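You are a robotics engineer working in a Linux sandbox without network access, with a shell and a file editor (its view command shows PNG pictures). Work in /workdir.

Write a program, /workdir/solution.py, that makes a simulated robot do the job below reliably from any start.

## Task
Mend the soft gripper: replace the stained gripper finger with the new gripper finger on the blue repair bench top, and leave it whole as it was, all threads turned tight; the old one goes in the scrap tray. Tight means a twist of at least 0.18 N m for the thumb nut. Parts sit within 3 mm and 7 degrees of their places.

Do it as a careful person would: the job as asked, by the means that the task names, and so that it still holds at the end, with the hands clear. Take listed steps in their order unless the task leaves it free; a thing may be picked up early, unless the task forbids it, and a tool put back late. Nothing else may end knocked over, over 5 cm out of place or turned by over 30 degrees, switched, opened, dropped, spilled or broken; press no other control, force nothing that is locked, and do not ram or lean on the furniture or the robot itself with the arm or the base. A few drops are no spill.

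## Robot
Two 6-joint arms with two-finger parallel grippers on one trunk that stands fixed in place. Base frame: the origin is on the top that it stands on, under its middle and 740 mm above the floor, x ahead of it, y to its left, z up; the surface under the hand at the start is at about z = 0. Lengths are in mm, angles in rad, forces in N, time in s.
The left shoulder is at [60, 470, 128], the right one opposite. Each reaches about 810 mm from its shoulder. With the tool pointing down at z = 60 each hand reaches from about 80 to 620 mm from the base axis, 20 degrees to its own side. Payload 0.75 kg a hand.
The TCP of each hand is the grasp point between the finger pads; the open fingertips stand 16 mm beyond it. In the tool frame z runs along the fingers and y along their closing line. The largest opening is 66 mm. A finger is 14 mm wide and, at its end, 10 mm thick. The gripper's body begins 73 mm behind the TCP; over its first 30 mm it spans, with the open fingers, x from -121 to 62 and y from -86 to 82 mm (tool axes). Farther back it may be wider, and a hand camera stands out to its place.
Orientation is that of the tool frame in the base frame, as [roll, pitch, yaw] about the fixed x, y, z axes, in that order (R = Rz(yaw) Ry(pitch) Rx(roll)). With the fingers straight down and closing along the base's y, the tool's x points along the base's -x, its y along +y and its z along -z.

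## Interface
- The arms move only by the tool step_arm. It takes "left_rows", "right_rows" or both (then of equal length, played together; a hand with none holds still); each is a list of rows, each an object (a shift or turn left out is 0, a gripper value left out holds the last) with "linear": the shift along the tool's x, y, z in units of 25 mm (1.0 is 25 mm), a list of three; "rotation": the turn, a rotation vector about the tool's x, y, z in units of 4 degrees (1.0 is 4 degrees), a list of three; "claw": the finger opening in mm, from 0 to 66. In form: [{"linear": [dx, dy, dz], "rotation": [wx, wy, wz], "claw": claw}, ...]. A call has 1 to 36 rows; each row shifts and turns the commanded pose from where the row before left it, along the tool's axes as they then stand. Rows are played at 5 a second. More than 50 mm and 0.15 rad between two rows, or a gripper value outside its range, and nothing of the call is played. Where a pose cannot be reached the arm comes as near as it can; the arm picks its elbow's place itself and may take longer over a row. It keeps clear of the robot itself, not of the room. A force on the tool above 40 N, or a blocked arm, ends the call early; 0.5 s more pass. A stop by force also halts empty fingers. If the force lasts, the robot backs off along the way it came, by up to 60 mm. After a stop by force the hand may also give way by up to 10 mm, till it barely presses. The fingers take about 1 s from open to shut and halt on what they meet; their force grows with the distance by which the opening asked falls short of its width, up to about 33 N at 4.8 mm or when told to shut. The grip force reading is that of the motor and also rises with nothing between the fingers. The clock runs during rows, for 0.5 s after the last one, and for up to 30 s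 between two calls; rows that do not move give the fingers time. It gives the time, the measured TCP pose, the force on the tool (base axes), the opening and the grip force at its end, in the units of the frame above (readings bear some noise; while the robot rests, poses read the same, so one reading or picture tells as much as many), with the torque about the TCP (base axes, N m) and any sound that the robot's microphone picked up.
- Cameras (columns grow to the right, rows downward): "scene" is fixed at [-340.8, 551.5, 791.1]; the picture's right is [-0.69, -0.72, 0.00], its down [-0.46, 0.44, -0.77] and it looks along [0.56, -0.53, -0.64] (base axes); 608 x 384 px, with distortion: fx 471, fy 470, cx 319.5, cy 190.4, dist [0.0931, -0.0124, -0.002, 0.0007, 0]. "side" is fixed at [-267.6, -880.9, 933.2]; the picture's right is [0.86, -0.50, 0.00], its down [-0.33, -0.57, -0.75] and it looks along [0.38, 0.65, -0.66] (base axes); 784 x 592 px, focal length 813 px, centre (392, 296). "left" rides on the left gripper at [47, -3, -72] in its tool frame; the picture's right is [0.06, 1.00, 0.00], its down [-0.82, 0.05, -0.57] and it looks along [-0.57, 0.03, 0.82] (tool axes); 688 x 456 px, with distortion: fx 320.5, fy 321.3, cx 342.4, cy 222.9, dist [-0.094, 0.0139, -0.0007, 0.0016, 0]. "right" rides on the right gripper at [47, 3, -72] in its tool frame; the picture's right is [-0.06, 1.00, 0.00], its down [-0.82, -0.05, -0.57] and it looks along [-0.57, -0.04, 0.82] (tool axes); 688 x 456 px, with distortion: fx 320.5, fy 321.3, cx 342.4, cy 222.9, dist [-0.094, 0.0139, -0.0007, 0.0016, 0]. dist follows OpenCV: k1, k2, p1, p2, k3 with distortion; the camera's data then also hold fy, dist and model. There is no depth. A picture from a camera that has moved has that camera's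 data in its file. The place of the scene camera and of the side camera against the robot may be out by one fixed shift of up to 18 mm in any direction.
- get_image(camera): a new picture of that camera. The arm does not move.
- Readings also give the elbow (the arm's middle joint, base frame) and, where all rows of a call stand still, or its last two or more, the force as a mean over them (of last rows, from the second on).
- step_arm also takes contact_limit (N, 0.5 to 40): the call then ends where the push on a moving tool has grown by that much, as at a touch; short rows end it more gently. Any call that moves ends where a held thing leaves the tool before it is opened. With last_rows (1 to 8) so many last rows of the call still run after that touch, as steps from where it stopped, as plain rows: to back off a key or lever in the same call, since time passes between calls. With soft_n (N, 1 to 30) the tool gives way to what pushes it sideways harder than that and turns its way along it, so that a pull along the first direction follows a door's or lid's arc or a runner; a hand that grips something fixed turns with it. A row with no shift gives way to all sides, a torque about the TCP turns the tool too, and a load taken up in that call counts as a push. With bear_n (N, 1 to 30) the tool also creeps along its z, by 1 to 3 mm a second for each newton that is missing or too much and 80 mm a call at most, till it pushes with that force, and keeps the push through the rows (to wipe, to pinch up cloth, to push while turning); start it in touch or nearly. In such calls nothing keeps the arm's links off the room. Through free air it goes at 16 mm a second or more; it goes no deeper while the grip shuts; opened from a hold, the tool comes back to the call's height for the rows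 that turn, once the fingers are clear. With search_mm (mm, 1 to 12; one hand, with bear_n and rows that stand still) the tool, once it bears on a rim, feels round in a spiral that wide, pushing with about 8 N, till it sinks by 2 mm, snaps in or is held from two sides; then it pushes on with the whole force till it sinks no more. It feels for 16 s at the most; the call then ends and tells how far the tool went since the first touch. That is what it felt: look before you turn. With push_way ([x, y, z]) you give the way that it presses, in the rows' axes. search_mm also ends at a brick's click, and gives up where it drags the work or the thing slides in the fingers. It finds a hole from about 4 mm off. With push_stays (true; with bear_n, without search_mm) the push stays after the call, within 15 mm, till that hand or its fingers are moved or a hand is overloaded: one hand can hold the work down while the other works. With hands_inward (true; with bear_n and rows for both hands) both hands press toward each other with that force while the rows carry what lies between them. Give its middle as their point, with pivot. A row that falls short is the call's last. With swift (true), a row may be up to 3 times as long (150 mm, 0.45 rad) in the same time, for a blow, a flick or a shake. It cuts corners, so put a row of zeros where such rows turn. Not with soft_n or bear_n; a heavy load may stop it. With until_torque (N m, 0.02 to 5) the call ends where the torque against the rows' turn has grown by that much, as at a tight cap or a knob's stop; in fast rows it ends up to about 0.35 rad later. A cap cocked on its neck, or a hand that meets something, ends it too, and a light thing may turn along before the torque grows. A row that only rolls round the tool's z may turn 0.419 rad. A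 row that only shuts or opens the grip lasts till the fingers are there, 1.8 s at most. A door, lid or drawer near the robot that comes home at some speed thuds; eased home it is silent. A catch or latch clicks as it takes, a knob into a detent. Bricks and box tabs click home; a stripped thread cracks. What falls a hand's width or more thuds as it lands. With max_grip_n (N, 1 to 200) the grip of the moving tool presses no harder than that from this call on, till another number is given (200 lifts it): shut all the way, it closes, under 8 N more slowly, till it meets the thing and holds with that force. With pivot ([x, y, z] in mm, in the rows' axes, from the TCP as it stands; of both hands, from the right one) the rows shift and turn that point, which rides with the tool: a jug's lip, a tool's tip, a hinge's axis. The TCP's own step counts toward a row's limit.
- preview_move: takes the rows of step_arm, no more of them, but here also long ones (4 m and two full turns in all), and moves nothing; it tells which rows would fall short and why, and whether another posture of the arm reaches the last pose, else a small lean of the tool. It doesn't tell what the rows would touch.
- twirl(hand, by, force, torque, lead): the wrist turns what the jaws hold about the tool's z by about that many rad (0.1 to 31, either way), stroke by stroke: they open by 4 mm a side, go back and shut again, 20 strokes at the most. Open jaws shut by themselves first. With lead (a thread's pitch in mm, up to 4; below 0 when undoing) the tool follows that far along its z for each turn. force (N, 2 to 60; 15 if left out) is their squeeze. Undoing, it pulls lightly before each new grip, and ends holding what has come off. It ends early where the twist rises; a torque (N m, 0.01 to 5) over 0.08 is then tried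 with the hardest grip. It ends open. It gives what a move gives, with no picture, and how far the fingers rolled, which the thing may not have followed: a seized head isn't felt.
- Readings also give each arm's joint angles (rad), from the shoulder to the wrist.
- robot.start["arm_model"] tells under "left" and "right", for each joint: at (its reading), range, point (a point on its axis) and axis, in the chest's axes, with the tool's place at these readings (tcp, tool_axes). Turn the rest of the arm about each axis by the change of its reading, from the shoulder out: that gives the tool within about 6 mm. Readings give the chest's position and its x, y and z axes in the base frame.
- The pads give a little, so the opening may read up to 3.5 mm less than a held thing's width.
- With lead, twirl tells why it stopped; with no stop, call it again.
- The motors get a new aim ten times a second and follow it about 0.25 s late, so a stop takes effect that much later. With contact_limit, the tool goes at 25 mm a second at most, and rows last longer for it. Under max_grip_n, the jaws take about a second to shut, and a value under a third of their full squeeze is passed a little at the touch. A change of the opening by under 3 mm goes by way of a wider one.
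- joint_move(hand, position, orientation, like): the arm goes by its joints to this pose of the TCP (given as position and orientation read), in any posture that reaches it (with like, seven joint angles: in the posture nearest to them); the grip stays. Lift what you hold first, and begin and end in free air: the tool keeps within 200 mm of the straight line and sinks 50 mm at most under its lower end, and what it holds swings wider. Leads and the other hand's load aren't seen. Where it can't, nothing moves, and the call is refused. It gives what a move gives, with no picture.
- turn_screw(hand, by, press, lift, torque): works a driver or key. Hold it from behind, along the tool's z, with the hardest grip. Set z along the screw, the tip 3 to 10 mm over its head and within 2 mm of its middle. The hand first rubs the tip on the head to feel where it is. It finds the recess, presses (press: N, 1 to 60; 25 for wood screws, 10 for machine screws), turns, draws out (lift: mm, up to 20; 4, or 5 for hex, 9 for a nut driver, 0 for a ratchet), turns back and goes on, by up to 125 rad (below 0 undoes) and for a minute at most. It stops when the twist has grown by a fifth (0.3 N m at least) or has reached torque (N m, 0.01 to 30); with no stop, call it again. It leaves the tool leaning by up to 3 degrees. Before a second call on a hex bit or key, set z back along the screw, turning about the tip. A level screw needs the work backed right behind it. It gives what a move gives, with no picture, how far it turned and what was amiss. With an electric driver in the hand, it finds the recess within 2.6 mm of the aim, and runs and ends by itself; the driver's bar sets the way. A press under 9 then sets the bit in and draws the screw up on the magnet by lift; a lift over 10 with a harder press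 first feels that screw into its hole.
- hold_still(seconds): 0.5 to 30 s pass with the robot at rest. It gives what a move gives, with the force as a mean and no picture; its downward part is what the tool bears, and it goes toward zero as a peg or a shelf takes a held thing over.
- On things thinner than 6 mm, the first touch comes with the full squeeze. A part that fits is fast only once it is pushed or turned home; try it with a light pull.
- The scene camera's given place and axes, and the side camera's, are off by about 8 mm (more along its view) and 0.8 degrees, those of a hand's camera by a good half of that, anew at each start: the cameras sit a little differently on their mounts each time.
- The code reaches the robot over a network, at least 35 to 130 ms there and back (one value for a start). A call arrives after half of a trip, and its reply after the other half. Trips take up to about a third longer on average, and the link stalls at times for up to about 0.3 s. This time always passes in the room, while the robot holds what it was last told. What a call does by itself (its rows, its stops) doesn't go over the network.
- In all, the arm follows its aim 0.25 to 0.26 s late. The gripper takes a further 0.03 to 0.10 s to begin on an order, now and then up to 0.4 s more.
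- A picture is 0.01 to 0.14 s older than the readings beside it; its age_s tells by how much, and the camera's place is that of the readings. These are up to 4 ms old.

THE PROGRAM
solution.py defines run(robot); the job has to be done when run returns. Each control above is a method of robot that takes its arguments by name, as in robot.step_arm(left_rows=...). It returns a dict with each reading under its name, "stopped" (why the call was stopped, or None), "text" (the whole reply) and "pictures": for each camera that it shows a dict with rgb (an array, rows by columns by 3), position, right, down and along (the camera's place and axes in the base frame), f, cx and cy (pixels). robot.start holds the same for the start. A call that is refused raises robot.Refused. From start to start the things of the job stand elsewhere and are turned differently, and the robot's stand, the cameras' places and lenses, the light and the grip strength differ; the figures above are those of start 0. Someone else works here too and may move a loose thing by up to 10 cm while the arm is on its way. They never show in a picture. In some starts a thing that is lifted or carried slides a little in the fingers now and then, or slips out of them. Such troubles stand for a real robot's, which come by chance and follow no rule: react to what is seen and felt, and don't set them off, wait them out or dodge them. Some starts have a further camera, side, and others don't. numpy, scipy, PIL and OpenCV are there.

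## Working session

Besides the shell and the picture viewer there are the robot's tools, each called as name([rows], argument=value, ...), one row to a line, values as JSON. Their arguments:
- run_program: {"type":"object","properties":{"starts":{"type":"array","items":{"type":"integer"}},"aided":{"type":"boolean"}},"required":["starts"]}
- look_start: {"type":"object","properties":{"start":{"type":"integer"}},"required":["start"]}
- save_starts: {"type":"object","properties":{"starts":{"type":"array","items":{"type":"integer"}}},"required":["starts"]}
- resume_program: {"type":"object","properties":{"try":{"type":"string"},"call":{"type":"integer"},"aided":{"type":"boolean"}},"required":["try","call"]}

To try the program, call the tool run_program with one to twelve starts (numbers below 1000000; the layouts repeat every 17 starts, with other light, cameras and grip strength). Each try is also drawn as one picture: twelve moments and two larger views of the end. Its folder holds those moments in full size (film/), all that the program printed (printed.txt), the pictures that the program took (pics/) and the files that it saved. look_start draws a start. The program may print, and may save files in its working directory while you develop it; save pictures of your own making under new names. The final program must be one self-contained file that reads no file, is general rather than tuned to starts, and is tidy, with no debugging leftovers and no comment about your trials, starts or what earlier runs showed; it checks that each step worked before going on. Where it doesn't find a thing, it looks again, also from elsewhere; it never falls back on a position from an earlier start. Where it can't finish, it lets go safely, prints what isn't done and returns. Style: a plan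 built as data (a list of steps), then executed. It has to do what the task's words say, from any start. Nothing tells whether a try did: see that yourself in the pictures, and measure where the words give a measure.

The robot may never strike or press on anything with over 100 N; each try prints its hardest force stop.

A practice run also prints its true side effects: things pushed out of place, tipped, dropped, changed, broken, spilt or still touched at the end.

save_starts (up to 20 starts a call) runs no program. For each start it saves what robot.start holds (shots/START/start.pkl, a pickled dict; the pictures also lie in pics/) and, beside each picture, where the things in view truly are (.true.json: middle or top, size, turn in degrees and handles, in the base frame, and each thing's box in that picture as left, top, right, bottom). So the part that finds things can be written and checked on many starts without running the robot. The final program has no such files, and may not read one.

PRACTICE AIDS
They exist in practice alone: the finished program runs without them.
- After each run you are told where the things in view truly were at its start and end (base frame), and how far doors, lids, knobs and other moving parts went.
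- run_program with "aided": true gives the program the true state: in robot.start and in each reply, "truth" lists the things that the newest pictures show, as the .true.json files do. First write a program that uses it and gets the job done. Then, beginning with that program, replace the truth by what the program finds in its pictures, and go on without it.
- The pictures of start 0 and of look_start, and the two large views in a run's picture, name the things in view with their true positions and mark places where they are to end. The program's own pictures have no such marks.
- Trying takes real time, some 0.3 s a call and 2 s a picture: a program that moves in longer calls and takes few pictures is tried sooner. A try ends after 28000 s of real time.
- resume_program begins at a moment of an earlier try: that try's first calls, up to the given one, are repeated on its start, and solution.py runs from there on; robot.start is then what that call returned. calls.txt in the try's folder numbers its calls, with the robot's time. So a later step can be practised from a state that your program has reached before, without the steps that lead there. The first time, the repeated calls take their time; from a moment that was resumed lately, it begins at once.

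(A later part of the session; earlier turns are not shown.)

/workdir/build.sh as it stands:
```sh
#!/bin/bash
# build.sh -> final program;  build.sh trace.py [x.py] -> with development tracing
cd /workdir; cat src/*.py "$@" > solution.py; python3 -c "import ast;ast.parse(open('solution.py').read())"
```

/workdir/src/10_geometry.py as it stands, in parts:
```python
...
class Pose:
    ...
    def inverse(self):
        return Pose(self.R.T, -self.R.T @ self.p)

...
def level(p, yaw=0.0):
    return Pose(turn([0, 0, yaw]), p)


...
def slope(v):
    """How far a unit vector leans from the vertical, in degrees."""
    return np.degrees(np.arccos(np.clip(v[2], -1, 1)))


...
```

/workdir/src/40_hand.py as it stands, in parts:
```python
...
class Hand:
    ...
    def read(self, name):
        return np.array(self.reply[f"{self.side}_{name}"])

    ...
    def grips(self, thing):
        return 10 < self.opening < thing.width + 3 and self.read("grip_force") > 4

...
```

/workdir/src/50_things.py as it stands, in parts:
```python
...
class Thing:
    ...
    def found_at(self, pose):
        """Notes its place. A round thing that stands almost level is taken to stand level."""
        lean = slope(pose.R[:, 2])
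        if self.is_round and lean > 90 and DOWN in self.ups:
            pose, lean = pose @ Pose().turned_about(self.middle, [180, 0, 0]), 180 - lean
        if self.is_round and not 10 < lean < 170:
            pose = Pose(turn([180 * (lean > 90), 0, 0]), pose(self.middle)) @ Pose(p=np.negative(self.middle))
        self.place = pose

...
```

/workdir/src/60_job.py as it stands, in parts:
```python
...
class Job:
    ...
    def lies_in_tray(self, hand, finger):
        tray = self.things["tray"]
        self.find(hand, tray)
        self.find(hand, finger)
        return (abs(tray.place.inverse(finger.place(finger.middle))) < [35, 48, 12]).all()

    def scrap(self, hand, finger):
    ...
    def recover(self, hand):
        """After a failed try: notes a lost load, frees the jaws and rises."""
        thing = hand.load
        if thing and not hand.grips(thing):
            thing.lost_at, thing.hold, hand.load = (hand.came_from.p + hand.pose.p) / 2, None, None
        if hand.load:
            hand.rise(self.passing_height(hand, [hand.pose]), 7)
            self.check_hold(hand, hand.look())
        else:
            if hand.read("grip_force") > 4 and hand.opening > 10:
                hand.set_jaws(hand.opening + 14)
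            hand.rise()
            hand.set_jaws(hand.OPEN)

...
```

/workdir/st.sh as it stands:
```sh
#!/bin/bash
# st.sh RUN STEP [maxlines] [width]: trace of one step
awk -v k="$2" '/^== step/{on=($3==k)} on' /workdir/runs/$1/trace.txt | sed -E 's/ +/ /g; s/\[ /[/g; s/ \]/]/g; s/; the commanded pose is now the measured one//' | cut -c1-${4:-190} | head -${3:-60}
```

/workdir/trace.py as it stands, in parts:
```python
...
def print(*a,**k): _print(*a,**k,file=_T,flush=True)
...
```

```bash
cd /workdir && grep "^==" runs/018_start17/trace.txt; ./st.sh 018_start17 9 70 200 | grep -v "TEXT \['every"
```

```text
== step 0 call 0 t=0 find how the right camera sits
== step 1 call 1 t=3 find how the left camera sits
== step 2 call 2 t=6 find the soft gripper
== step 3 call 6 t=13 find where the left hand truly is
== step 4 call 9 t=20 find the scrap tray
== step 5 call 12 t=27 unscrew the thumb nut
== step 6 call 61 t=130 set the thumb nut aside
== step 7 call 72 t=154 set the collar aside
== step 8 call 91 t=186 put the stained finger in the scrap tray
== step 9 call 334 t=525 fit the new finger
== step 10 call 380 t=612 put the collar back
== step 11 call 406 t=654 start the thumb nut on its thread
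== step 12 call 434 t=703 run the thumb nut down
== step 13 call 474 t=803 turn the thumb nut tight
== step 14 call 510 t=848 see that the other thumb nut is tight too
== step 15 call 547 t=893 move the hands clear
== step 9 call 334 t=525 fit the new finger
 335 530s shift r [250. -290. 220.] gap [2.3 0.6 -2.1] [-0. -0.3 0.3] F[-3. -1.7 -1.7] Tz0.00 w65.9/0
 336 532s shift l [50. 230. 220.] gap [-1.5 -5.4 2.2] [-0.7 0.6 -0.2] F[-0.4 2.1 -1.4] Tz0.02 w66.0/0
 337 532s locate new finger 0.86/216 0.51/183 0.48/215 0.61/215 0.55/216 0.39/216 0.52/182 0.85/216 [236.2 247. 9.5] -127.8 tilt 2.9 true [([216.0, 254.0, 10.0], 231.0, 0)]
 338 532s grasp [205.9 210.1 16.7] yaw -128 lean 3 open 52
 339 536s jaws 52 [51.2 234.6 218.] F[0.5 1.5 0.2] Tz-0.01 w51.9/0
 340 542s shift l [203.1 210.2 130.] gap [2.5 1.7 -0.4] [0. -0.6 -0.1] F[-0.3 0.5 0.7] Tz-0.02 w51.9/0
 341 544s shift l [203.1 210.2 71.6] gap [-0.4 -0.6 -0.7] [-0.1 0. 0.] F[0.5 -0.2 1.5] Tz0.04 w51.9/0
 342 544s locate new finger 0.87/106 0.33/110 0.32/164 0.28/155 0.12/99 0.29/164 0.23/179 0.27/163 0.31/112 [225.3 245.3 11.] -128.3 tilt 1.6 true [([216.0, 254.0, 10.0], 231.0, 0)]
 343 544s grasp [194.8 208.6 19.4] yaw -128 lean 2 open 52
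 344 548s shift l [193.9 208.6 51.4] gap [-1.1 -0.3 1.] [-0.4 0. 0.1] F[-0.2 0. 0.6] Tz0.00 w51.9/0
 345 550s shift l [194.3 208.6 36.4] gap [0.4 0.9 -1.6] [0.2 0.1 0.2] F[1. 0.3 1.7] Tz-0.03 w51.9/0
 346 552s lower l [194.8 208.6 19.4] gap [-0.3 1.1 1.] [0.3 -0.2 -0.2] F[0.1 -0.4 1.4] Tz-0.03 w51.9/0
 347 553s jaws 0 [194.2 208.5 17.3] F[-0.9 0.1 8.3] Tz0.02 w31.2/33
 348 554s shift l [194.2 208.5 37.8] gap [1.1 -0.5 1.3] [-0.4 -0. -0.2] F[0. 0.5 -3.3] Tz0.02 w31.2/33
 349 554s locate new finger 0.83/83 [223.9 246.4 30.2] -128.2 tilt 0.6 hold [0.9 0.1 -3.2] [0.5 0.6] true [([214.0, 255.0, 30.0], 231.0, 0)]
 STOP 350 stopped in row 20 (left hand): the held thing left the tool
 351 561s settle [197.9 211.3 37.2] F[-0.3 0.8 1.4] Tz0.00 w0.0/26
 351 561s shift l [193.3 211.2 37.1] gap [-4.6 -0.1 -0.1] [0.2 1.2 34.4] F[-0.3 0.8 1.4] Tz0.00 w0.0/26
 the left hand was stopped on its way
 352 563s shift l [197.9 211.3 130.] gap [-2.4 -2.2 5.3] [-0.9 -0.5 0.1] F[0.2 -0.1 -3.2] Tz-0.01 w0.0/26
 353 565s jaws 66.0 [199.8 213.3 126.8] F[-0.9 0.9 -2.2] Tz0.02 w66.0/0
 354 568s shift l [135.5 210.2 220.] gap [-1.9 3.9 -0.2] [-0. 0.3 0.] F[0.2 0.4 -2.4] Tz0.01 w66.0/0
 355 568s locate new finger 0.93/201 0.80/201 0.63/200 0.46/202 0.74/200 0.57/199 0.50/216 0.53/201 [180.5 251.9 8.8] -64.3 tilt 2.6 true [([168.0, 261.0, 10.0], -65.0, 0)]
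 356 568s grasp [200. 208.3 16.2] yaw -64 lean 3 open 52
 357 572s jaws 52 [137.4 206. 221.1] F[0.1 -2.1 -0.5] Tz-0.02 w52.0/0
 358 576s shift l [199. 206.1 130.] gap [0.5 -1.1 -0.2] [-0.2 -0.2 0.2] F[0.4 0.2 1.5] Tz0.03 w52.0/0
 359 577s shift l [199. 206.1 71.1] gap [-0.1 0.5 -0.2] [0. 0.3 -0.] F[0.2 -0.2 1.3] Tz0.02 w52.0/0
 360 577s locate new finger 0.89/97 0.18/158 0.27/160 0.23/152 0.26/161 0.23/98 0.31/153 0.28/97 0.26/96 [177.5 251.8 11.4] -64.8 tilt 1.6 true [([168.0, 261.0, 10.0], -65.0, 0)]
 361 577s grasp [196.7 208.2 20.3] yaw -65 lean 2 open 52
 362 582s shift l [196. 207.6 52.3] gap [0.7 -0.2 0.3] [-0.2 -0.3 -0.1] F[0.2 -0.8 1.1] Tz-0.01 w52.0/0
 363 583s shift l [196.3 207.9 37.3] gap [-0.5 0.6 0.5] [0.1 -0. -0.1] F[0. -0.8 0.7] Tz0.04 w52.0/0
 364 585s lower l [196.7 208.2 20.3] gap [-0.1 0.1 -1.2] [0.2 -0. -0.1] F[-0.5 -0.5 1.6] Tz0.01 w52.0/0
 365 587s jaws 0 [197.1 208.4 21.3] F[-0.7 0.2 6.] Tz0.04 w30.8/33
 366 588s shift l [197.1 208.4 41.] gap [-0.4 -0.7 2.] [0. 0. 0.] F[0.2 -0.6 -3.1] Tz0.01 w30.8/33
 367 588s locate new finger 0.81/85 [178.2 252.2 29.3] -64.3 tilt 1.8 hold [-0.6 0.2 1.2] [-1.3 1.] true [([168.0, 262.0, 28.0], -65.0, 0)]
 368 592s shift l [193.3 211.2 42.] gap [0. -0.6 -1.7] [-0.1 0.1 -0.1] F[1.1 -0.5 -2.1] Tz-0.01 w30.8/33
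 369 595s shift l [193.3 211.8 121.2] gap [-1.6 2.7 1.3] [-0. -0.1 0.1] F[0.8 -0.9 -2.9] Tz-0.02 w30.8/33
 370 597s shift l [197.6 -46.9 121.2] gap [-3.8 1.1 4.3] [-0.3 0.2 -0.2] F[-1.7 6.5 -1.7] Tz0.01 w30.8/33 load@stud[3.9 -1. 95.8]
 371 597s sight True 0.73/274 [-2.3 -0.7 0.9] [5.9 -17.5 -0.]
 371 597s locate new finger 0.80/85 [154.8 -47.3 105.1] 0.3 tilt 0.1 hold [-0.6 0.1 1.2] [-1.4 1.3] true [([142.0, -38.0, 104.0], 0.0, 2)]
 372 600s shift l [197.6 -46.9 99.2] gap [1.8 -1.1 3.2] [-0.5 -0.3 -0.1] F[1.6 -6.6 -0.2] Tz0.00 w30.8/33 load@stud[-1.9 1.2 74.8]
 373 601s shift l [197.6 -46.9 99.2] gap [-1.1 0.9 -0.7] [0.1 0. -0.1] F[1.3 -2.2 -1.5] Tz0.03 w30.8/34 load@stud[1.1 -1. 78.7]
 374 602s shift l [197.6 -46.9 99.2] gap [0.6 -0.6 -1.2] [0.4 0.1 0.] F[1.7 -7.6 -0.9] Tz0.01 w30.8/32 load@stud[-0.5 0.4 79.2]
 375 606s lower l [197.6 -46.9 49.2] gap [-0.7 -0.5 -6.4] [0.3 0.1 0.] F[-0.2 0.4 0.1] Tz0.01 w30.8/33 load@stud[0.8 0.3 34.4]
 376 608s lower l [197.6 -46.9 49.2] gap [-0.7 0.2 -2.4] [0.4 0.1 0.] F[0.5 0.4 6.9] Tz-0.02 w30.8/33 load@stud[0.8 -0.4 30.4]
 377 608s settle [198.2 -46.9 52.7] F[-0.6 2.1 -1.4] Tz-0.02 w30.8/32 load@stud[0.7 -0. 31.5]
 378 610s jaws 54 [198.2 -47. 53.] F[1. -2.4 0.1] Tz0.02 w54.4/0
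 379 612s shift l [198.2 -47. 130.] gap [-0.9 4. -0.6] [-0.5 -0.1 -0.1] F[0.7 -0.9 -2.5] Tz0.01 w54.4/0
 380 612s sight True 0.70/456 [-2.5 -0.8 0.9] [6.3 -16.8 0.1]
 380 612s locate new finger 0.77/108 [151.1 -46.2 41.5] 0.2 tilt 0.1 true [([138.0, -37.0, 39.0], 0.0, 4)]
```

```bash
cd /workdir && python3 - <<'EOF'
s=open('src/60_job.py').read()
s=s.replace("""        return (abs(tray.place.inverse(finger.place(finger.middle))) < [35, 48, 12]).all()
""","""        return (abs(tray.place.inverse(finger.place(finger.shape.corners))[:, :2]) < [96, 66]).all()
""")
s=s.replace("""        if thing and not hand.grips(thing):
            thing.lost_at""","""        if thing and not hand.grips(thing):
            print(f"  the {thing.name} is no longer in the jaws")
            thing.lost_at""")
open('src/60_job.py','w').write(s)
s=open('src/50_things.py').read()
s=s.replace("""        lean = slope(pose.R[:, 2])
        if self.is_round and lean > 90""","""        lean = slope(pose.R[:, 2])
        if not self.grips:
            pose = level([*pose.p[:2], 0], pose.yaw)
        if self.is_round and lean > 90""")
s=s.replace('''"""Notes its place. A round thing that stands almost level is taken to stand level."""''','''"""Notes its place. The tray, and a round thing that stands almost level, are taken to stand level."""''')
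open('src/50_things.py','w').write(s)
EOF
./build.sh trace.py
```

```text
(no output)
```

run_program(starts=[18,20,21,23,24,25,28,29,22,26,27,30], aided=true)

```text
start 18: the program ran to its end; ended at 584 s after 317 calls; force stops 0; side effects: none; picture: runs/019_start18/film.png
truly, at the start (base frame, mm): gripper finger middle [139.0, 37.0, 40.0], turned 90.0 degrees; gripper finger middle [171.0, 170.0, 10.0], turned 66.0 degrees; clamp collar middle [182.0, 38.0, 57.0], turned -90.0 degrees; clamp collar middle [182.0, -38.0, 57.0], turned -90.0 degrees; thumb nut middle [182.0, 38.0, 72.0], turned -90.0 degrees; thumb nut middle [182.0, -38.0, 72.0], turned -90.0 degrees; stained gripper finger middle [138.0, -37.0, 40.0], turned -90.0 degrees; grip scrap top [120.0, -280.0, 4.0], turned -90.0 degrees; scrap tray middle [120.0, -280.0, 15.0], turned -90.0 degrees; leaflet middle [486.0, 252.0, 133.0], turned -83.0 degrees
truly, at the end (base frame, mm): gripper finger middle [139.0, 37.0, 40.0], turned 90.0 degrees; gripper finger middle [139.0, -37.0, 40.0], turned -90.0 degrees; clamp collar middle [182.0, 38.0, 57.0], turned -90.0 degrees; clamp collar middle [182.0, -38.0, 57.0], turned -90.0 degrees; thumb nut middle [182.0, 38.0, 72.0], turned -112.0 degrees; thumb nut middle [182.0, -38.0, 72.0], turned -51.0 degrees; stained gripper finger middle [125.0, -281.0, 14.0], turned -90.0 degrees; grip scrap top [120.0, -280.0, 4.0], turned -90.0 degrees; scrap tray middle [120.0, -280.0, 15.0], turned -90.0 degrees; leaflet middle [486.0, 252.0, 133.0], turned -83.0 degrees
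Done: the new finger is fitted, both thumb nuts are tight, and the stained finger lies in the scrap tray.

start 20: the program ran to its end; ended at 601 s after 353 calls; force stops 0; side effects: none; picture: runs/019_start20/film.png
truly, at the start (base frame, mm): gripper finger middle [139.0, 37.0, 40.0], turned 90.0 degrees; gripper finger middle [46.0, 310.0, 10.0], turned 121.0 degrees; clamp collar middle [182.0, 38.0, 57.0], turned -90.0 degrees; clamp collar middle [182.0, -38.0, 57.0], turned -90.0 degrees; thumb nut middle [182.0, 38.0, 72.0], turned -90.0 degrees; thumb nut middle [182.0, -38.0, 72.0], turned -90.0 degrees; stained gripper finger middle [138.0, -37.0, 40.0], turned -90.0 degrees; grip scrap top [120.0, -280.0, 4.0], turned -90.0 degrees; leaflet middle [423.0, 210.0, 133.0], turned -89.0 degrees; scrap tray middle [120.0, -280.0, 15.0], turned -90.0 degrees
truly, at the end (base frame, mm): gripper finger middle [139.0, 37.0, 40.0], turned 90.0 degrees; gripper finger middle [139.0, -37.0, 40.0], turned -90.0 degrees; clamp collar middle [182.0, 38.0, 57.0], turned -90.0 degrees; clamp collar middle [183.0, -38.0, 57.0], turned -76.0 degrees; thumb nut middle [182.0, 38.0, 72.0], turned -112.0 degrees; thumb nut middle [182.0, -38.0, 72.0], turned -110.0 degrees; stained gripper finger middle [125.0, -281.0, 14.0], turned -91.0 degrees; grip scrap top [120.0, -280.0, 4.0], turned -90.0 degrees; scrap tray middle [120.0, -280.0, 15.0], turned -90.0 degrees; leaflet middle [423.0, 210.0, 133.0], turned -89.0 degrees
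  the jaws missed the collar
  the thumb nut has slipped out
  the thumb nut is no longer in the jaws
  the right hand was stopped on its way
Done: the new finger is fitted, both thumb nuts are tight, and the stained finger lies in the scrap tray.

start 21: the program ran to its end; ended at 604 s after 339 calls; force stops 0; side effects: none; picture: runs/019_start21/film.png
truly, at the start (base frame, mm): gripper finger middle [139.0, 37.0, 40.0], turned 90.0 degrees; gripper finger middle [101.0, 242.0, 10.0], turned 129.0 degrees; clamp collar middle [182.0, 38.0, 57.0], turned -90.0 degrees; clamp collar middle [182.0, -38.0, 57.0], turned -90.0 degrees; thumb nut middle [182.0, 38.0, 72.0], turned -90.0 degrees; thumb nut middle [182.0, -38.0, 72.0], turned -90.0 degrees; stained gripper finger middle [138.0, -37.0, 40.0], turned -90.0 degrees; grip scrap top [120.0, -280.0, 4.0], turned -90.0 degrees; leaflet middle [410.0, 310.0, 133.0], turned -86.0 degrees; scrap tray middle [120.0, -280.0, 15.0], turned -90.0 degrees
truly, at the end (base frame, mm): gripper finger middle [139.0, 37.0, 40.0], turned 90.0 degrees; gripper finger middle [138.0, -36.0, 40.0], turned -91.0 degrees; clamp collar middle [182.0, 38.0, 57.0], turned -90.0 degrees; clamp collar middle [182.0, -37.0, 57.0], turned -129.0 degrees; thumb nut middle [182.0, 38.0, 72.0], turned -120.0 degrees; thumb nut middle [182.0, -38.0, 72.0], turned -52.0 degrees; stained gripper finger middle [121.0, -281.0, 14.0], turned -90.0 degrees; grip scrap top [120.0, -280.0, 4.0], turned -90.0 degrees; leaflet middle [410.0, 310.0, 133.0], turned -86.0 degrees; scrap tray middle [120.0, -280.0, 15.0], turned -90.0 degrees
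Done: the new finger is fitted, both thumb nuts are tight, and the stained finger lies in the scrap tray.

start 23: the program ran to its end; ended at 653 s after 447 calls; force stops 0; side effects: none; picture: runs/019_start23/film.png
truly, at the start (base frame, mm): gripper finger middle [139.0, 37.0, 40.0], turned 90.0 degrees; gripper finger middle [61.0, 305.0, 10.0], turned 79.0 degrees; clamp collar middle [182.0, 38.0, 57.0], turned -90.0 degrees; clamp collar middle [182.0, -38.0, 57.0], turned -90.0 degrees; thumb nut middle [182.0, 38.0, 72.0], turned -90.0 degrees; thumb nut middle [182.0, -38.0, 72.0], turned -90.0 degrees; stained gripper finger middle [138.0, -37.0, 40.0], turned -90.0 degrees; grip scrap top [120.0, -280.0, 4.0], turned -90.0 degrees; leaflet middle [451.0, 326.0, 133.0], turned -102.0 degrees; scrap tray middle [120.0, -280.0, 15.0], turned -90.0 degrees
truly, at the end (base frame, mm): gripper finger middle [139.0, 37.0, 40.0], turned 90.0 degrees; gripper finger middle [139.0, -38.0, 40.0], turned -89.0 degrees; clamp collar middle [182.0, 38.0, 57.0], turned -90.0 degrees; clamp collar middle [182.0, -38.0, 57.0], turned -120.0 degrees; thumb nut middle [182.0, 38.0, 72.0], turned -114.0 degrees; thumb nut middle [182.0, -38.0, 72.0], turned -65.0 degrees; stained gripper finger middle [121.0, -279.0, 14.0], turned -90.0 degrees; grip scrap top [120.0, -280.0, 4.0], turned -90.0 degrees; scrap tray middle [120.0, -280.0, 15.0], turned -90.0 degrees; leaflet middle [451.0, 326.0, 133.0], turned -102.0 degrees
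  the left arm does not reach there
  the right arm does not reach there
Done: the new finger is fitted, both thumb nuts are tight, and the stained finger lies in the scrap tray.

start 24: the program ran to its end; ended at 553 s after 318 calls; force stops 0; side effects: none; picture: runs/019_start24/film.png
truly, at the start (base frame, mm): gripper finger middle [139.0, 87.0, 40.0], turned 90.0 degrees; gripper finger middle [139.0, 271.0, 10.0], turned 30.0 degrees; clamp collar middle [182.0, 88.0, 57.0], turned -90.0 degrees; clamp collar middle [182.0, 12.0, 57.0], turned -90.0 degrees; thumb nut middle [182.0, 88.0, 72.0], turned -90.0 degrees; thumb nut middle [182.0, 12.0, 72.0], turned -90.0 degrees; stained gripper finger middle [139.0, 13.0, 40.0], turned -90.0 degrees; grip scrap top [120.0, -230.0, 4.0], turned -90.0 degrees; leaflet middle [501.0, 390.0, 133.0], turned -89.0 degrees; scrap tray middle [120.0, -230.0, 15.0], turned -90.0 degrees
truly, at the end (base frame, mm): gripper finger middle [139.0, 87.0, 40.0], turned 90.0 degrees; gripper finger middle [138.0, 14.0, 40.0], turned -91.0 degrees; clamp collar middle [182.0, 88.0, 57.0], turned -90.0 degrees; clamp collar middle [182.0, 13.0, 57.0], turned -121.0 degrees; thumb nut middle [182.0, 88.0, 72.0], turned -111.0 degrees; thumb nut middle [182.0, 12.0, 72.0], turned -70.0 degrees; stained gripper finger middle [130.0, -229.0, 14.0], turned -90.0 degrees; grip scrap top [120.0, -230.0, 4.0], turned -90.0 degrees; scrap tray middle [120.0, -230.0, 15.0], turned -90.0 degrees; leaflet middle [501.0, 390.0, 133.0], turned -89.0 degrees
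Done: the new finger is fitted, both thumb nuts are tight, and the stained finger lies in the scrap tray.

start 25: the program ran to its end; ended at 599 s after 338 calls; force stops 0; side effects: none; picture: runs/019_start25/film.png
truly, at the start (base frame, mm): gripper finger middle [139.0, 37.0, 40.0], turned 90.0 degrees; gripper finger middle [92.0, 246.0, 10.0], turned 92.0 degrees; clamp collar middle [182.0, 38.0, 57.0], turned -90.0 degrees; clamp collar middle [182.0, -38.0, 57.0], turned -90.0 degrees; thumb nut middle [182.0, 38.0, 72.0], turned -90.0 degrees; thumb nut middle [182.0, -38.0, 72.0], turned -90.0 degrees; stained gripper finger middle [138.0, -37.0, 40.0], turned -90.0 degrees; grip scrap top [120.0, -280.0, 4.0], turned -90.0 degrees; leaflet middle [449.0, 244.0, 133.0], turned -79.0 degrees; scrap tray middle [120.0, -280.0, 15.0], turned -90.0 degrees
truly, at the end (base frame, mm): gripper finger middle [139.0, 37.0, 40.0], turned 90.0 degrees; gripper finger middle [139.0, -38.0, 40.0], turned -89.0 degrees; clamp collar middle [182.0, 38.0, 57.0], turned -90.0 degrees; clamp collar middle [182.0, -39.0, 57.0], turned -120.0 degrees; thumb nut middle [182.0, 38.0, 72.0], turned -113.0 degrees; thumb nut middle [182.0, -38.0, 72.0], turned -50.0 degrees; stained gripper finger middle [114.0, -279.0, 14.0], turned -88.0 degrees; grip scrap top [120.0, -280.0, 4.0], turned -90.0 degrees; scrap tray middle [120.0, -280.0, 15.0], turned -90.0 degrees; leaflet middle [449.0, 244.0, 133.0], turned -79.0 degrees
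Done: the new finger is fitted, both thumb nuts are tight, and the stained finger lies in the scrap tray.

start 28: the program ran to its end; ended at 544 s after 306 calls; force stops 0; side effects: none; picture: runs/019_start28/film.png
truly, at the start (base frame, mm): gripper finger middle [139.0, 37.0, 40.0], turned 90.0 degrees; gripper finger middle [41.0, 224.0, 10.0], turned -180.0 degrees; clamp collar middle [182.0, 38.0, 57.0], turned -90.0 degrees; clamp collar middle [182.0, -38.0, 57.0], turned -90.0 degrees; thumb nut middle [182.0, 38.0, 72.0], turned -90.0 degrees; thumb nut middle [182.0, -38.0, 72.0], turned -90.0 degrees; stained gripper finger middle [138.0, -37.0, 40.0], turned -90.0 degrees; grip scrap top [120.0, -280.0, 4.0], turned -90.0 degrees; scrap tray middle [120.0, -280.0, 15.0], turned -90.0 degrees; leaflet middle [391.0, 344.0, 133.0], turned -87.0 degrees
truly, at the end (base frame, mm): gripper finger middle [139.0, 37.0, 40.0], turned 90.0 degrees; gripper finger middle [138.0, -36.0, 40.0], turned -90.0 degrees; clamp collar middle [182.0, 38.0, 57.0], turned -90.0 degrees; clamp collar middle [182.0, -39.0, 57.0], turned -138.0 degrees; thumb nut middle [182.0, 38.0, 72.0], turned -113.0 degrees; thumb nut middle [182.0, -38.0, 72.0], turned -48.0 degrees; stained gripper finger middle [125.0, -278.0, 14.0], turned -89.0 degrees; grip scrap top [120.0, -280.0, 4.0], turned -90.0 degrees; leaflet middle [391.0, 344.0, 133.0], turned -87.0 degrees; scrap tray middle [120.0, -280.0, 15.0], turned -90.0 degrees
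Done: the new finger is fitted, both thumb nuts are tight, and the stained finger lies in the scrap tray.

start 29: the program ran to its end; ended at 631 s after 380 calls; force stops 0; side effects: none; picture: runs/019_start29/film.png
truly, at the start (base frame, mm): gripper finger middle [139.0, 37.0, 40.0], turned 90.0 degrees; gripper finger middle [86.0, 289.0, 10.0], turned -26.0 degrees; clamp collar middle [182.0, 38.0, 57.0], turned -90.0 degrees; clamp collar middle [182.0, -38.0, 57.0], turned -90.0 degrees; thumb nut middle [182.0, 38.0, 72.0], turned -90.0 degrees; thumb nut middle [182.0, -38.0, 72.0], turned -90.0 degrees; stained gripper finger middle [138.0, -37.0, 40.0], turned -90.0 degrees; grip scrap top [120.0, -280.0, 4.0], turned -90.0 degrees; leaflet middle [469.0, 223.0, 133.0], turned -99.0 degrees; scrap tray middle [120.0, -280.0, 15.0], turned -90.0 degrees
truly, at the end (base frame, mm): gripper finger middle [139.0, 37.0, 40.0], turned 90.0 degrees; gripper finger middle [139.0, -36.0, 40.0], turned -91.0 degrees; clamp collar middle [182.0, 38.0, 57.0], turned -90.0 degrees; clamp collar middle [182.0, -37.0, 57.0], turned -90.0 degrees; thumb nut middle [182.0, 38.0, 72.0], turned -111.0 degrees; thumb nut middle [182.0, -38.0, 72.0], turned -70.0 degrees; stained gripper finger middle [114.0, -279.0, 14.0], turned -89.0 degrees; grip scrap top [120.0, -280.0, 4.0], turned -90.0 degrees; scrap tray middle [120.0, -280.0, 15.0], turned -90.0 degrees; leaflet middle [469.0, 223.0, 133.0], turned -99.0 degrees
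  the thumb nut has slid in the jaws
Done: the new finger is fitted, both thumb nuts are tight, and the stained finger lies in the scrap tray.

start 22: the program ran to its end; ended at 598 s after 338 calls; force stops 0; side effects: none; picture: runs/019_start22/film.png
truly, at the start (base frame, mm): gripper finger middle [139.0, 37.0, 40.0], turned 90.0 degrees; gripper finger middle [203.0, 308.0, 10.0], turned -109.0 degrees; clamp collar middle [182.0, 38.0, 57.0], turned -90.0 degrees; clamp collar middle [182.0, -38.0, 57.0], turned -90.0 degrees; thumb nut middle [182.0, 38.0, 72.0], turned -90.0 degrees; thumb nut middle [182.0, -38.0, 72.0], turned -90.0 degrees; stained gripper finger middle [138.0, -37.0, 40.0], turned -90.0 degrees; grip scrap top [120.0, -280.0, 4.0], turned -90.0 degrees; leaflet middle [456.0, 346.0, 133.0], turned -102.0 degrees; scrap tray middle [120.0, -280.0, 15.0], turned -90.0 degrees
truly, at the end (base frame, mm): gripper finger middle [139.0, 37.0, 40.0], turned 90.0 degrees; gripper finger middle [139.0, -39.0, 40.0], turned -89.0 degrees; clamp collar middle [182.0, 38.0, 57.0], turned -90.0 degrees; clamp collar middle [182.0, -37.0, 57.0], turned -108.0 degrees; thumb nut middle [182.0, 38.0, 72.0], turned -113.0 degrees; thumb nut middle [182.0, -38.0, 72.0], turned -76.0 degrees; stained gripper finger middle [109.0, -280.0, 14.0], turned -88.0 degrees; grip scrap top [120.0, -280.0, 4.0], turned -90.0 degrees; scrap tray middle [120.0, -280.0, 15.0], turned -90.0 degrees; leaflet middle [456.0, 346.0, 133.0], turned -102.0 degrees
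Done: the new finger is fitted, both thumb nuts are tight, and the stained finger lies in the scrap tray.

start 26: the program ran to its end; ended at 655 s after 407 calls; force stops 0; side effects: none; picture: runs/019_start26/film.png
truly, at the start (base frame, mm): gripper finger middle [139.0, 87.0, 40.0], turned 90.0 degrees; gripper finger middle [217.0, 272.0, 10.0], turned -162.0 degrees; clamp collar middle [182.0, 88.0, 57.0], turned -90.0 degrees; clamp collar middle [182.0, 12.0, 57.0], turned -90.0 degrees; thumb nut middle [182.0, 88.0, 72.0], turned -90.0 degrees; thumb nut middle [182.0, 12.0, 72.0], turned -90.0 degrees; stained gripper finger middle [139.0, 13.0, 40.0], turned -90.0 degrees; grip scrap top [120.0, -230.0, 4.0], turned -90.0 degrees; scrap tray middle [120.0, -230.0, 15.0], turned -90.0 degrees; leaflet middle [436.0, 321.0, 133.0], turned -93.0 degrees
truly, at the end (base frame, mm): gripper finger middle [139.0, 87.0, 40.0], turned 90.0 degrees; gripper finger middle [139.0, 14.0, 40.0], turned -91.0 degrees; clamp collar middle [182.0, 88.0, 57.0], turned -90.0 degrees; clamp collar middle [182.0, 13.0, 57.0], turned -91.0 degrees; thumb nut middle [182.0, 88.0, 72.0], turned -114.0 degrees; thumb nut middle [182.0, 12.0, 72.0], turned -113.0 degrees; stained gripper finger middle [118.0, -229.0, 14.0], turned -90.0 degrees; grip scrap top [120.0, -230.0, 4.0], turned -90.0 degrees; scrap tray middle [120.0, -230.0, 15.0], turned -90.0 degrees; leaflet middle [436.0, 321.0, 133.0], turned -93.0 degrees
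Done: the new finger is fitted, both thumb nuts are tight, and the stained finger lies in the scrap tray.

start 27: the program ran to its end; ended at 753 s after 445 calls; force stops 1, the hardest at 40 N; side effects: none; picture: runs/019_start27/film.png
truly, at the start (base frame, mm): gripper finger middle [139.0, 37.0, 40.0], turned 90.0 degrees; gripper finger middle [95.0, 153.0, 10.0], turned -58.0 degrees; clamp collar middle [182.0, 38.0, 57.0], turned -90.0 degrees; clamp collar middle [182.0, -38.0, 57.0], turned -90.0 degrees; thumb nut middle [182.0, 38.0, 72.0], turned -90.0 degrees; thumb nut middle [182.0, -38.0, 72.0], turned -90.0 degrees; stained gripper finger middle [138.0, -37.0, 40.0], turned -90.0 degrees; grip scrap top [120.0, -280.0, 4.0], turned -90.0 degrees; leaflet middle [457.0, 223.0, 133.0], turned -87.0 degrees; scrap tray middle [120.0, -280.0, 15.0], turned -90.0 degrees
truly, at the end (base frame, mm): gripper finger middle [139.0, 37.0, 40.0], turned 90.0 degrees; gripper finger middle [139.0, -36.0, 40.0], turned -91.0 degrees; clamp collar middle [182.0, 38.0, 57.0], turned -90.0 degrees; clamp collar middle [182.0, -38.0, 57.0], turned -135.0 degrees; thumb nut middle [182.0, 38.0, 72.0], turned -114.0 degrees; thumb nut middle [182.0, -38.0, 72.0], turned -71.0 degrees; stained gripper finger middle [120.0, -279.0, 14.0], turned -88.0 degrees; grip scrap top [120.0, -280.0, 4.0], turned -90.0 degrees; scrap tray middle [120.0, -280.0, 15.0], turned -90.0 degrees; leaflet middle [457.0, 223.0, 133.0], turned -87.0 degrees
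  something is in the way of the thumb nut
  something is in the way of the thumb nut
  something is in the way of the thumb nut
  something is in the way of the thumb nut
  something is in the way of the thumb nut
Done: the new finger is fitted, both thumb nuts are tight, and the stained finger lies in the scrap tray.

start 30: the program ran to its end; ended at 715 s after 386 calls; force stops 0; side effects: none; picture: runs/019_start30/film.png
truly, at the start (base frame, mm): gripper finger middle [139.0, 37.0, 40.0], turned 90.0 degrees; gripper finger middle [159.0, 137.0, 10.0], turned 114.0 degrees; clamp collar middle [182.0, 38.0, 57.0], turned -90.0 degrees; clamp collar middle [182.0, -38.0, 57.0], turned -90.0 degrees; thumb nut middle [182.0, 38.0, 72.0], turned -90.0 degrees; thumb nut middle [182.0, -38.0, 72.0], turned -90.0 degrees; stained gripper finger middle [138.0, -37.0, 40.0], turned -90.0 degrees; grip scrap top [120.0, -280.0, 4.0], turned -90.0 degrees; scrap tray middle [120.0, -280.0, 15.0], turned -90.0 degrees; leaflet middle [389.0, 341.0, 133.0], turned -87.0 degrees
truly, at the end (base frame, mm): gripper finger middle [139.0, 37.0, 40.0], turned 90.0 degrees; gripper finger middle [139.0, -36.0, 40.0], turned -90.0 degrees; clamp collar middle [182.0, 38.0, 57.0], turned -90.0 degrees; clamp collar middle [182.0, -38.0, 57.0], turned -121.0 degrees; thumb nut middle [182.0, 38.0, 72.0], turned -112.0 degrees; thumb nut middle [182.0, -38.0, 72.0], turned -61.0 degrees; stained gripper finger middle [111.0, -280.0, 14.0], turned -89.0 degrees; grip scrap top [120.0, -280.0, 4.0], turned -90.0 degrees; leaflet middle [389.0, 341.0, 133.0], turned -87.0 degrees; scrap tray middle [120.0, -280.0, 15.0], turned -90.0 degrees
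  the collar does not go home
  the thread does not take
Done: the new finger is fitted, both thumb nuts are tight, and the stained finger lies in the scrap tray.
```

```bash
cd /workdir && cp -r src src_019; ./st.sh 019_start21 14 60 150 | grep -v "TEXT \['every" | cut -c1-140; for s in 18 20 21 22 23 24 25 26 27 28 29 30; do echo -n "$s: "; for k in 13 14; do ./st.sh 019_start$s $k 200 | awk '/roll 3/{n++} /torque/{t=t" "$NF} END{printf "%d rolls%s | ",n,t}'; done; echo; done
```

```text
== step 14 call 291 t=549 see that the other thumb nut is tight too
 292 553s shift r [250. -290. 220.] gap [-1.9 -3. -9.3] [-1.4 -0. -0.] F[1.6 1.3 1.3] Tz-0.01 w46.2/0
 293 554s jaws 46 [190.6 310.5 216.9] F[0.9 0.4 0.1] Tz0.02 w45.5/0
 294 557s shift l [181. 26.8 130.] gap [-1.8 -3.1 1.4] [-0.7 0.3 -0.2] F[-0.5 3.9 -1.4] Tz0.01 w45.5/0
 295 557s sight True 0.64/463 [1.3 -0.1 -1.8] [3.1 -5.9 1.3]
 295 557s locate thumb nut 0.78/65 [180.6 27.5 74.1] -1.9 tilt 0.0 true [([182.0, -38.0, 72.0], 38.0, 0)]
 296 561s shift l [181. 26.8 104.1] gap [-0. 1.7 -0.9] [0.6 0.1 0.3] F[-0.1 -0.6 1.1] Tz0.00 w45.5/0
 297 562s shift l [181. 26.8 104.1] gap [0.3 0.2 0.7] [0.1 0. -0.2] F[-0.3 1.7 0.4] Tz-0.02 w45.5/0
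 298 564s lower l [181. 26.8 86.1] gap [0.7 -0.9 -1.3] [-0.3 -0.1 -0.2] F[-0.8 -0.9 1.8] Tz0.00 w45.5/0
 299 565s jaws 38 [179.9 28.7 85.3] F[0.4 -1.3 1.9] Tz-0.01 w37.9/0
 300 566s roll 0 {} [179.8 28.8 85.1] twist 30 F[0.9 0.1 0.4] Tz0.00 w37.9/0
 301 567s shift l [181. 26.8 84.] gap [0.8 -0.9 2.6] [-0.5 -0.1 0.4] F[-1.5 2.4 0.9] Tz-0.04 w37.9/0
 302 568s shift l [181. 26.8 84.] gap [-0. 1.2 2.4] [0.1 0. 0.1] F[-0.1 -0.7 -1.3] Tz0.01 w37.9/0
 303 570s jaws 0 [182.8 26.1 82.2] F[-0.4 -1.2 1.4] Tz-0.05 w24.4/33
 304 570s roll 3 {} [182.7 26.1 82.3] twist 29 F[1.6 -2.1 -2.3] Tz0.24 w24.4/33
 307 573s torque 0.215
 308 574s roll 3 {} [182.7 25.9 82.4] twist 26 F[0.1 -1.4 0.8] Tz0.22 w24.4/34
 311 576s torque 0.178
 312 577s roll 3 {} [182.6 25.8 82.4] twist 23 F[0.3 -2.3 0.7] Tz0.21 w24.4/33
 315 579s torque 0.165
 316 580s roll 3 {} [182.5 25.8 82.4] twist 19 F[-0.1 0.4 -4.3] Tz0.18 w24.4/33
 317 581s roll 3 {} [182.4 25.7 82.4] twist 17 F[-0.1 -2.6 0.2] Tz0.19 w24.4/33
 320 584s torque 0.165
 321 584s roll 3 {} [182.3 25.6 82.5] twist 14 F[-0.1 0. -4.3] Tz0.17 w24.4/33
 322 586s roll 3 {} [182.2 25.6 82.2] twist 10 F[0. -0.1 -4.4] Tz0.14 w24.4/33
 323 586s roll 3 {} [182.1 25.5 82.2] twist 8 F[1.6 -1.1 -0.1] Tz0.18 w24.4/33
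 324 587s roll 3 {} [182. 25.4 82.2] twist 5 F[0.3 -2.7 -0.5] Tz0.19 w24.4/33
 327 590s torque 0.132
 328 591s roll 3 {} [181.9 25.4 82.2] twist 1 F[-0.2 0. -3.8] Tz0.16 w24.4/33
 329 592s roll 3 {} [181.9 25.4 82.2] twist -1 F[0.3 -1.5 0.4] Tz0.26 w24.3/33
 332 594s torque 0.238
 333 595s roll 3 {} [181.8 25.3 82.3] twist -3 F[1. -4.1 0.4] Tz0.36 w24.4/33
 336 597s torque 0.32
 337 598s jaws 46 [181.5 25.7 82.7] F[-0.3 0.7 -1.8] Tz0.00 w46.5/0
 338 600s shift l [181.5 25.7 130.] gap [-0.2 2.3 2.1] [-0.2 -0. 0.1] F[0.3 -1. -1.5] Tz0.01 w46.5/0
18: 7 rolls 0.158 0.182 0.197 0.235 0.255 0.302 | 9 rolls 0.173 0.185 0.215 0.25 0.318 | 
20: 8 rolls 0.15 0.158 0.198 0.245 0.262 0.275 0.338 | 9 rolls 0.168 0.23 0.245 0.252 0.315 | 
21: 9 rolls 0.222 0.215 0.268 0.27 0.315 | 12 rolls 0.215 0.178 0.165 0.165 0.132 0.238 0.32 | 
22: 8 rolls 0.185 0.18 0.19 0.245 0.288 0.305 | 9 rolls 0.175 0.225 0.25 0.288 0.32 | 
23: 5 rolls 0.155 0.198 0.245 0.288 0.31 | 10 rolls 0.192 0.21 0.26 0.262 0.302 | 
24: 6 rolls 0.137 0.15 0.183 0.235 0.275 0.338 | 9 rolls 0.152 0.17 0.198 0.248 0.21 0.3 | 
25: 10 rolls 0.143 0.173 0.225 0.222 0.305 | 9 rolls 0.138 0.162 0.18 0.23 0.255 0.275 0.332 | 
26: 29 rolls 0.192 0.188 0.165 0.158 0.16 0.18 0.178 0.162 0.17 0.175 0.168 0.198 0.162 0.16 0.173 0.173 0.18 0.185 0.192 0.215 0.17 0.185 0.22 0.312 | 11 rolls 0.118 0.16 0.173 0.242 0.255 0.255 0.328 | 
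27: 6 rolls 0.173 0.235 0.252 0.288 0.322 | 10 rolls 0.137 0.175 0.202 0.222 0.248 0.288 0.318 | 
28: 7 rolls 0.145 0.178 0.2 0.218 0.268 0.29 | 9 rolls 0.185 0.207 0.248 0.27 0.328 | 
29: 6 rolls 0.175 0.215 0.255 0.28 0.302 | 8 rolls 0.15 0.165 0.208 0.232 0.29 | 
30: 12 rolls 0.145 0.202 0.202 0.188 0.125 0.18 0.26 0.272 0.328 | 9 rolls 0.148 0.173 0.168 0.238 0.222 0.288 0.3 | 
```

```bash
cd /workdir && ./st.sh 019_start27 6 48 210 | grep -v "TEXT \['every"
```

```text
== step 6 call 62 t=124 set the thumb nut aside
 64 128s shift r [255.3 -187.6 110.7] gap [0.4 -2. -6.2] [-1.2 -0.3 0.] F[2.8 3.4 0.5] Tz0.02 w24.1/33
 65 130s shift r [255.3 -187.6 40.4] gap [-0.1 0.6 0.5] [-0. 0. -0.2] F[-1. -0.6 0.1] Tz0.01 w24.1/33
 66 130s locate thumb nut 0.81/48 [255.7 -187.9 29.4] -155.3 tilt 0.2 hold [0.4 -0.1 -1.5] [0.2 -0.1] true [([271.0, -171.0, 30.0], 43.0, 1)]
 67 133s lower r [255.3 -187.5 16.5] gap [-0.7 -0.5 -2.] [0. -0.2 0.3] F[1.4 0.4 5.1] Tz0.02 w24.1/34
 68 134s settle [255.8 -187.3 18.6] F[-0.6 -0.4 -1.7] Tz0.00 w24.1/33
 69 135s jaws 48 [255.2 -187.1 18.9] F[0.4 0.2 -0.6] Tz0.02 w48.3/0
 70 138s shift r [255.2 -187.1 130.] gap [-2.3 -2.3 0.5] [-0.2 -0.1 0.1] F[-0.2 0.3 -2.5] Tz-0.01 w48.3/0
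 72 148s shift r [196.1 -187. 220.] gap [-1.5 -2.6 -2.3] [0.1 0.2 -0.1] F[0.4 1.3 -1.5] Tz-0.02 w48.3/0
 73 148s locate thumb nut 0.92/66 0.92/67 0.46/107 0.66/69 0.55/99 0.49/99 0.76/67 0.47/98 0.54/76 [253.7 -183.7 4.6] -80.0 tilt 1.1 true [([270.0, -171.0, 8.0], 43.0, 0)]
```

```bash
cd /workdir && cat > tr.sh <<'EOF'
#!/bin/bash
# tr.sh RUN PATTERN before after [width]: context of the first trouble line matching
grep -v "TEXT \['every" /workdir/runs/$1/trace.txt | grep -m${6:-1} -B${3:-15} -A${4:-3} -E "$2" | sed -E 's/ +/ /g; s/\[ /[/g; s/ \]/]/g; s/; the commanded pose.*//; s/the force on the tool changed by as much as was asked/contact/' | cut -c1-${5:-200}
EOF
chmod +x tr.sh; cat runs/019_start*/trace.txt | grep "jaws 0" | grep -oE "w2[0-9.]+/[0-9]+" | cut -d/ -f2 | sort | uniq -c | tr '\n' ' '; echo; grep -n "^==\|^  [a-z]" runs/019_start27/trace.txt | tail -14;  ./tr.sh 019_start27 "in the way" 32 8
```

```text
     65 10      29 32     111 33      10 34       7 9 
272:  the collar does not go home
302:  the collar does not go home
339:== step 11 call 224 t=392 start the thumb nut on its thread
372:  the right hand was stopped on its way
373:  the thumb nut is no longer in the jaws
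413:  something is in the way of the thumb nut
426:  something is in the way of the thumb nut
439:  something is in the way of the thumb nut
452:  something is in the way of the thumb nut
465:  something is in the way of the thumb nut
536:== step 12 call 329 t=561 run the thumb nut down
617:== step 13 call 369 t=661 turn the thumb nut tight
674:== step 14 call 402 t=702 see that the other thumb nut is tight too
745:== step 15 call 444 t=749 move the hands clear
 TEXT ['stops so far: 1, the hardest at 40 N']
 TEXT ['stops so far: 1, the hardest at 40 N']
 245 435s shift r [193.3 -192.7 220.] gap [-1.8 -3.7 -2.4] [-0.2 0.4 -0.6] F[0.4 1.5 -2.] Tz0.00 w66.0/0
 246 435s locate thumb nut 0.57/66 0.55/105 0.71/68 0.50/100 0.46/99 0.51/99 0.89/66 0.58/75 [255.1 -193.6 8.8] -131.6 tilt 47.7 true [([271.0, -172.0, 11.0], 60.0, 45)]
 247 435s grasp [253.5 -192.1 17.8] yaw 137 lean 0 open 46
 TEXT ['stops so far: 1, the hardest at 40 N']
 248 438s jaws 46 [195.2 -189.1 223.] F[0.5 1.6 0.2] Tz0.01 w45.9/0
 TEXT ['stops so far: 1, the hardest at 40 N']
 249 444s shift r [253.5 -192.1 130.] gap [0.9 0.5 -0.2] [0. 0.1 0.7] F[-0.4 0.8 1.6] Tz-0.02 w45.9/0
 TEXT ['stops so far: 1, the hardest at 40 N']
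 250 446s shift r [253.5 -192.1 72.8] gap [-0.9 -0.5 -0.9] [-0.1 0.2 0.3] F[0.2 0.4 2.] Tz0.01 w45.9/0
 251 446s locate thumb nut 0.68/77 0.50/65 0.55/94 0.70/78 0.52/92 0.45/72 0.42/92 0.37/92 0.40/97 0.49/65 0.36/74 0.39/65 0.39/97 0.41/92 0.50/92 0.47/94 0.38/66 [254.9 -191.6 9.7] -139.7 tilt 43.8 t
 252 446s grasp [253.5 -190. 18.6] yaw 131 lean 0 open 46
 TEXT ['stops so far: 1, the hardest at 40 N']
 253 450s shift r [253.5 -190. 50.6] gap [0.7 0.2 0.8] [0.4 -0.2 -0.5] F[0.3 -0.1 1.9] Tz0.01 w45.9/0
 TEXT ['stops so far: 1, the hardest at 40 N']
 254 451s shift r [253.5 -190. 35.6] gap [-0.6 0.3 0.3] [-0.3 -0.3 0.1] F[0.6 0.7 1.9] Tz-0.01 w45.9/0
 TEXT ['stops so far: 1, the hardest at 40 N']
 255 453s lower r [253.5 -190. 18.6] gap [-1.4 0.1 -0.] [-0.2 0.2 0.2] F[0.6 0.2 2.1] Tz-0.01 w45.9/0
 TEXT ['stops so far: 1, the hardest at 40 N']
 256 454s jaws 0 [254.8 -191.1 18.] F[0.1 -0.3 4.9] Tz0.01 w24.6/33
 TEXT ['stops so far: 1, the hardest at 40 N']
 257 456s shift r [254.8 -191.1 39.4] gap [-0.2 0. 2.1] [0.5 -0.2 -0.1] F[0. -0.1 -3.2] Tz-0.03 w24.6/33
 258 456s locate thumb nut 0.76/61 [256.1 -192.2 29.6] -139.5 tilt 45.9 hold [-7.1 -0.1 -0.7] [-40.7 0.4] true [([272.0, -171.0, 31.0], 66.0, 46)]
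 TEXT ['stops so far: 1, the hardest at 40 N']
 260 459s shift r [258.5 -190.7 38.9] gap [-0.4 -1.5 -8.3] [-1. 1.3 -0.2] F[1. 0.2 1.] Tz-0.05 w24.6/33
 261 459s locate thumb nut 0.73/61 [256.3 -185.6 40.7] -139.8 tilt 2.1 hold [-7.1 -0.1 -0.7] [-40.7 0.5] true [([264.0, -175.0, 30.0], 57.0, 3)]
 STOP 262 stopped in row 8 (right hand): contact
 TEXT ['stops so far: 1, the hardest at 40 N']
 TEXT ['stops so far: 1, the hardest at 40 N']
 263 463s settle [258.4 -188.9 26.5] F[-1.5 -0.5 -0.6] Tz-0.07 w24.6/33
 263 463s lower r [258.4 -190.8 14.2] gap [0. -1.9 -12.3] [-0.9 -0.1 0.1] F[-1.5 -0.5 -0.6] Tz-0.07 w24.6/33
 something is in the way of the thumb nut
 TEXT ['stops so far: 1, the hardest at 40 N']
 264 464s shift r [258.4 -188.9 36.3] gap [1. 0.5 3.6] [0.2 -0.3 0.] F[0.1 0.5 -3.2] Tz-0.09 w24.6/33
 265 464s locate thumb nut 0.73/61 [254.6 -185.7 26.3] -140.1 tilt 0.8 hold [-7.1 -0.1 -0.6] [-40.8 0.4] true [([262.0, -175.0, 16.0], 57.0, 1)]
 TEXT ['stops so far: 1, the hardest at 40 N']
 267 467s shift r [259.9 -188.8 38.2] gap [-0.5 -1.5 -3.] [-0.3 0.2 0.1] F[-3.3 -1.7 -0.2] Tz-0.12 w24.6/33
 268 467s locate thumb nut 0.77/61 [256.2 -185.6 34.8] -110.0 tilt 0.8 hold [-7.2 -0.1 -0.6] [-40.8 0.5] true [([267.0, -174.0, 24.0], 87.0, 1)]
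 STOP 269 stopped in row 7 (right hand): contact
 TEXT ['stops so far: 1, the hardest at 40 N']
```

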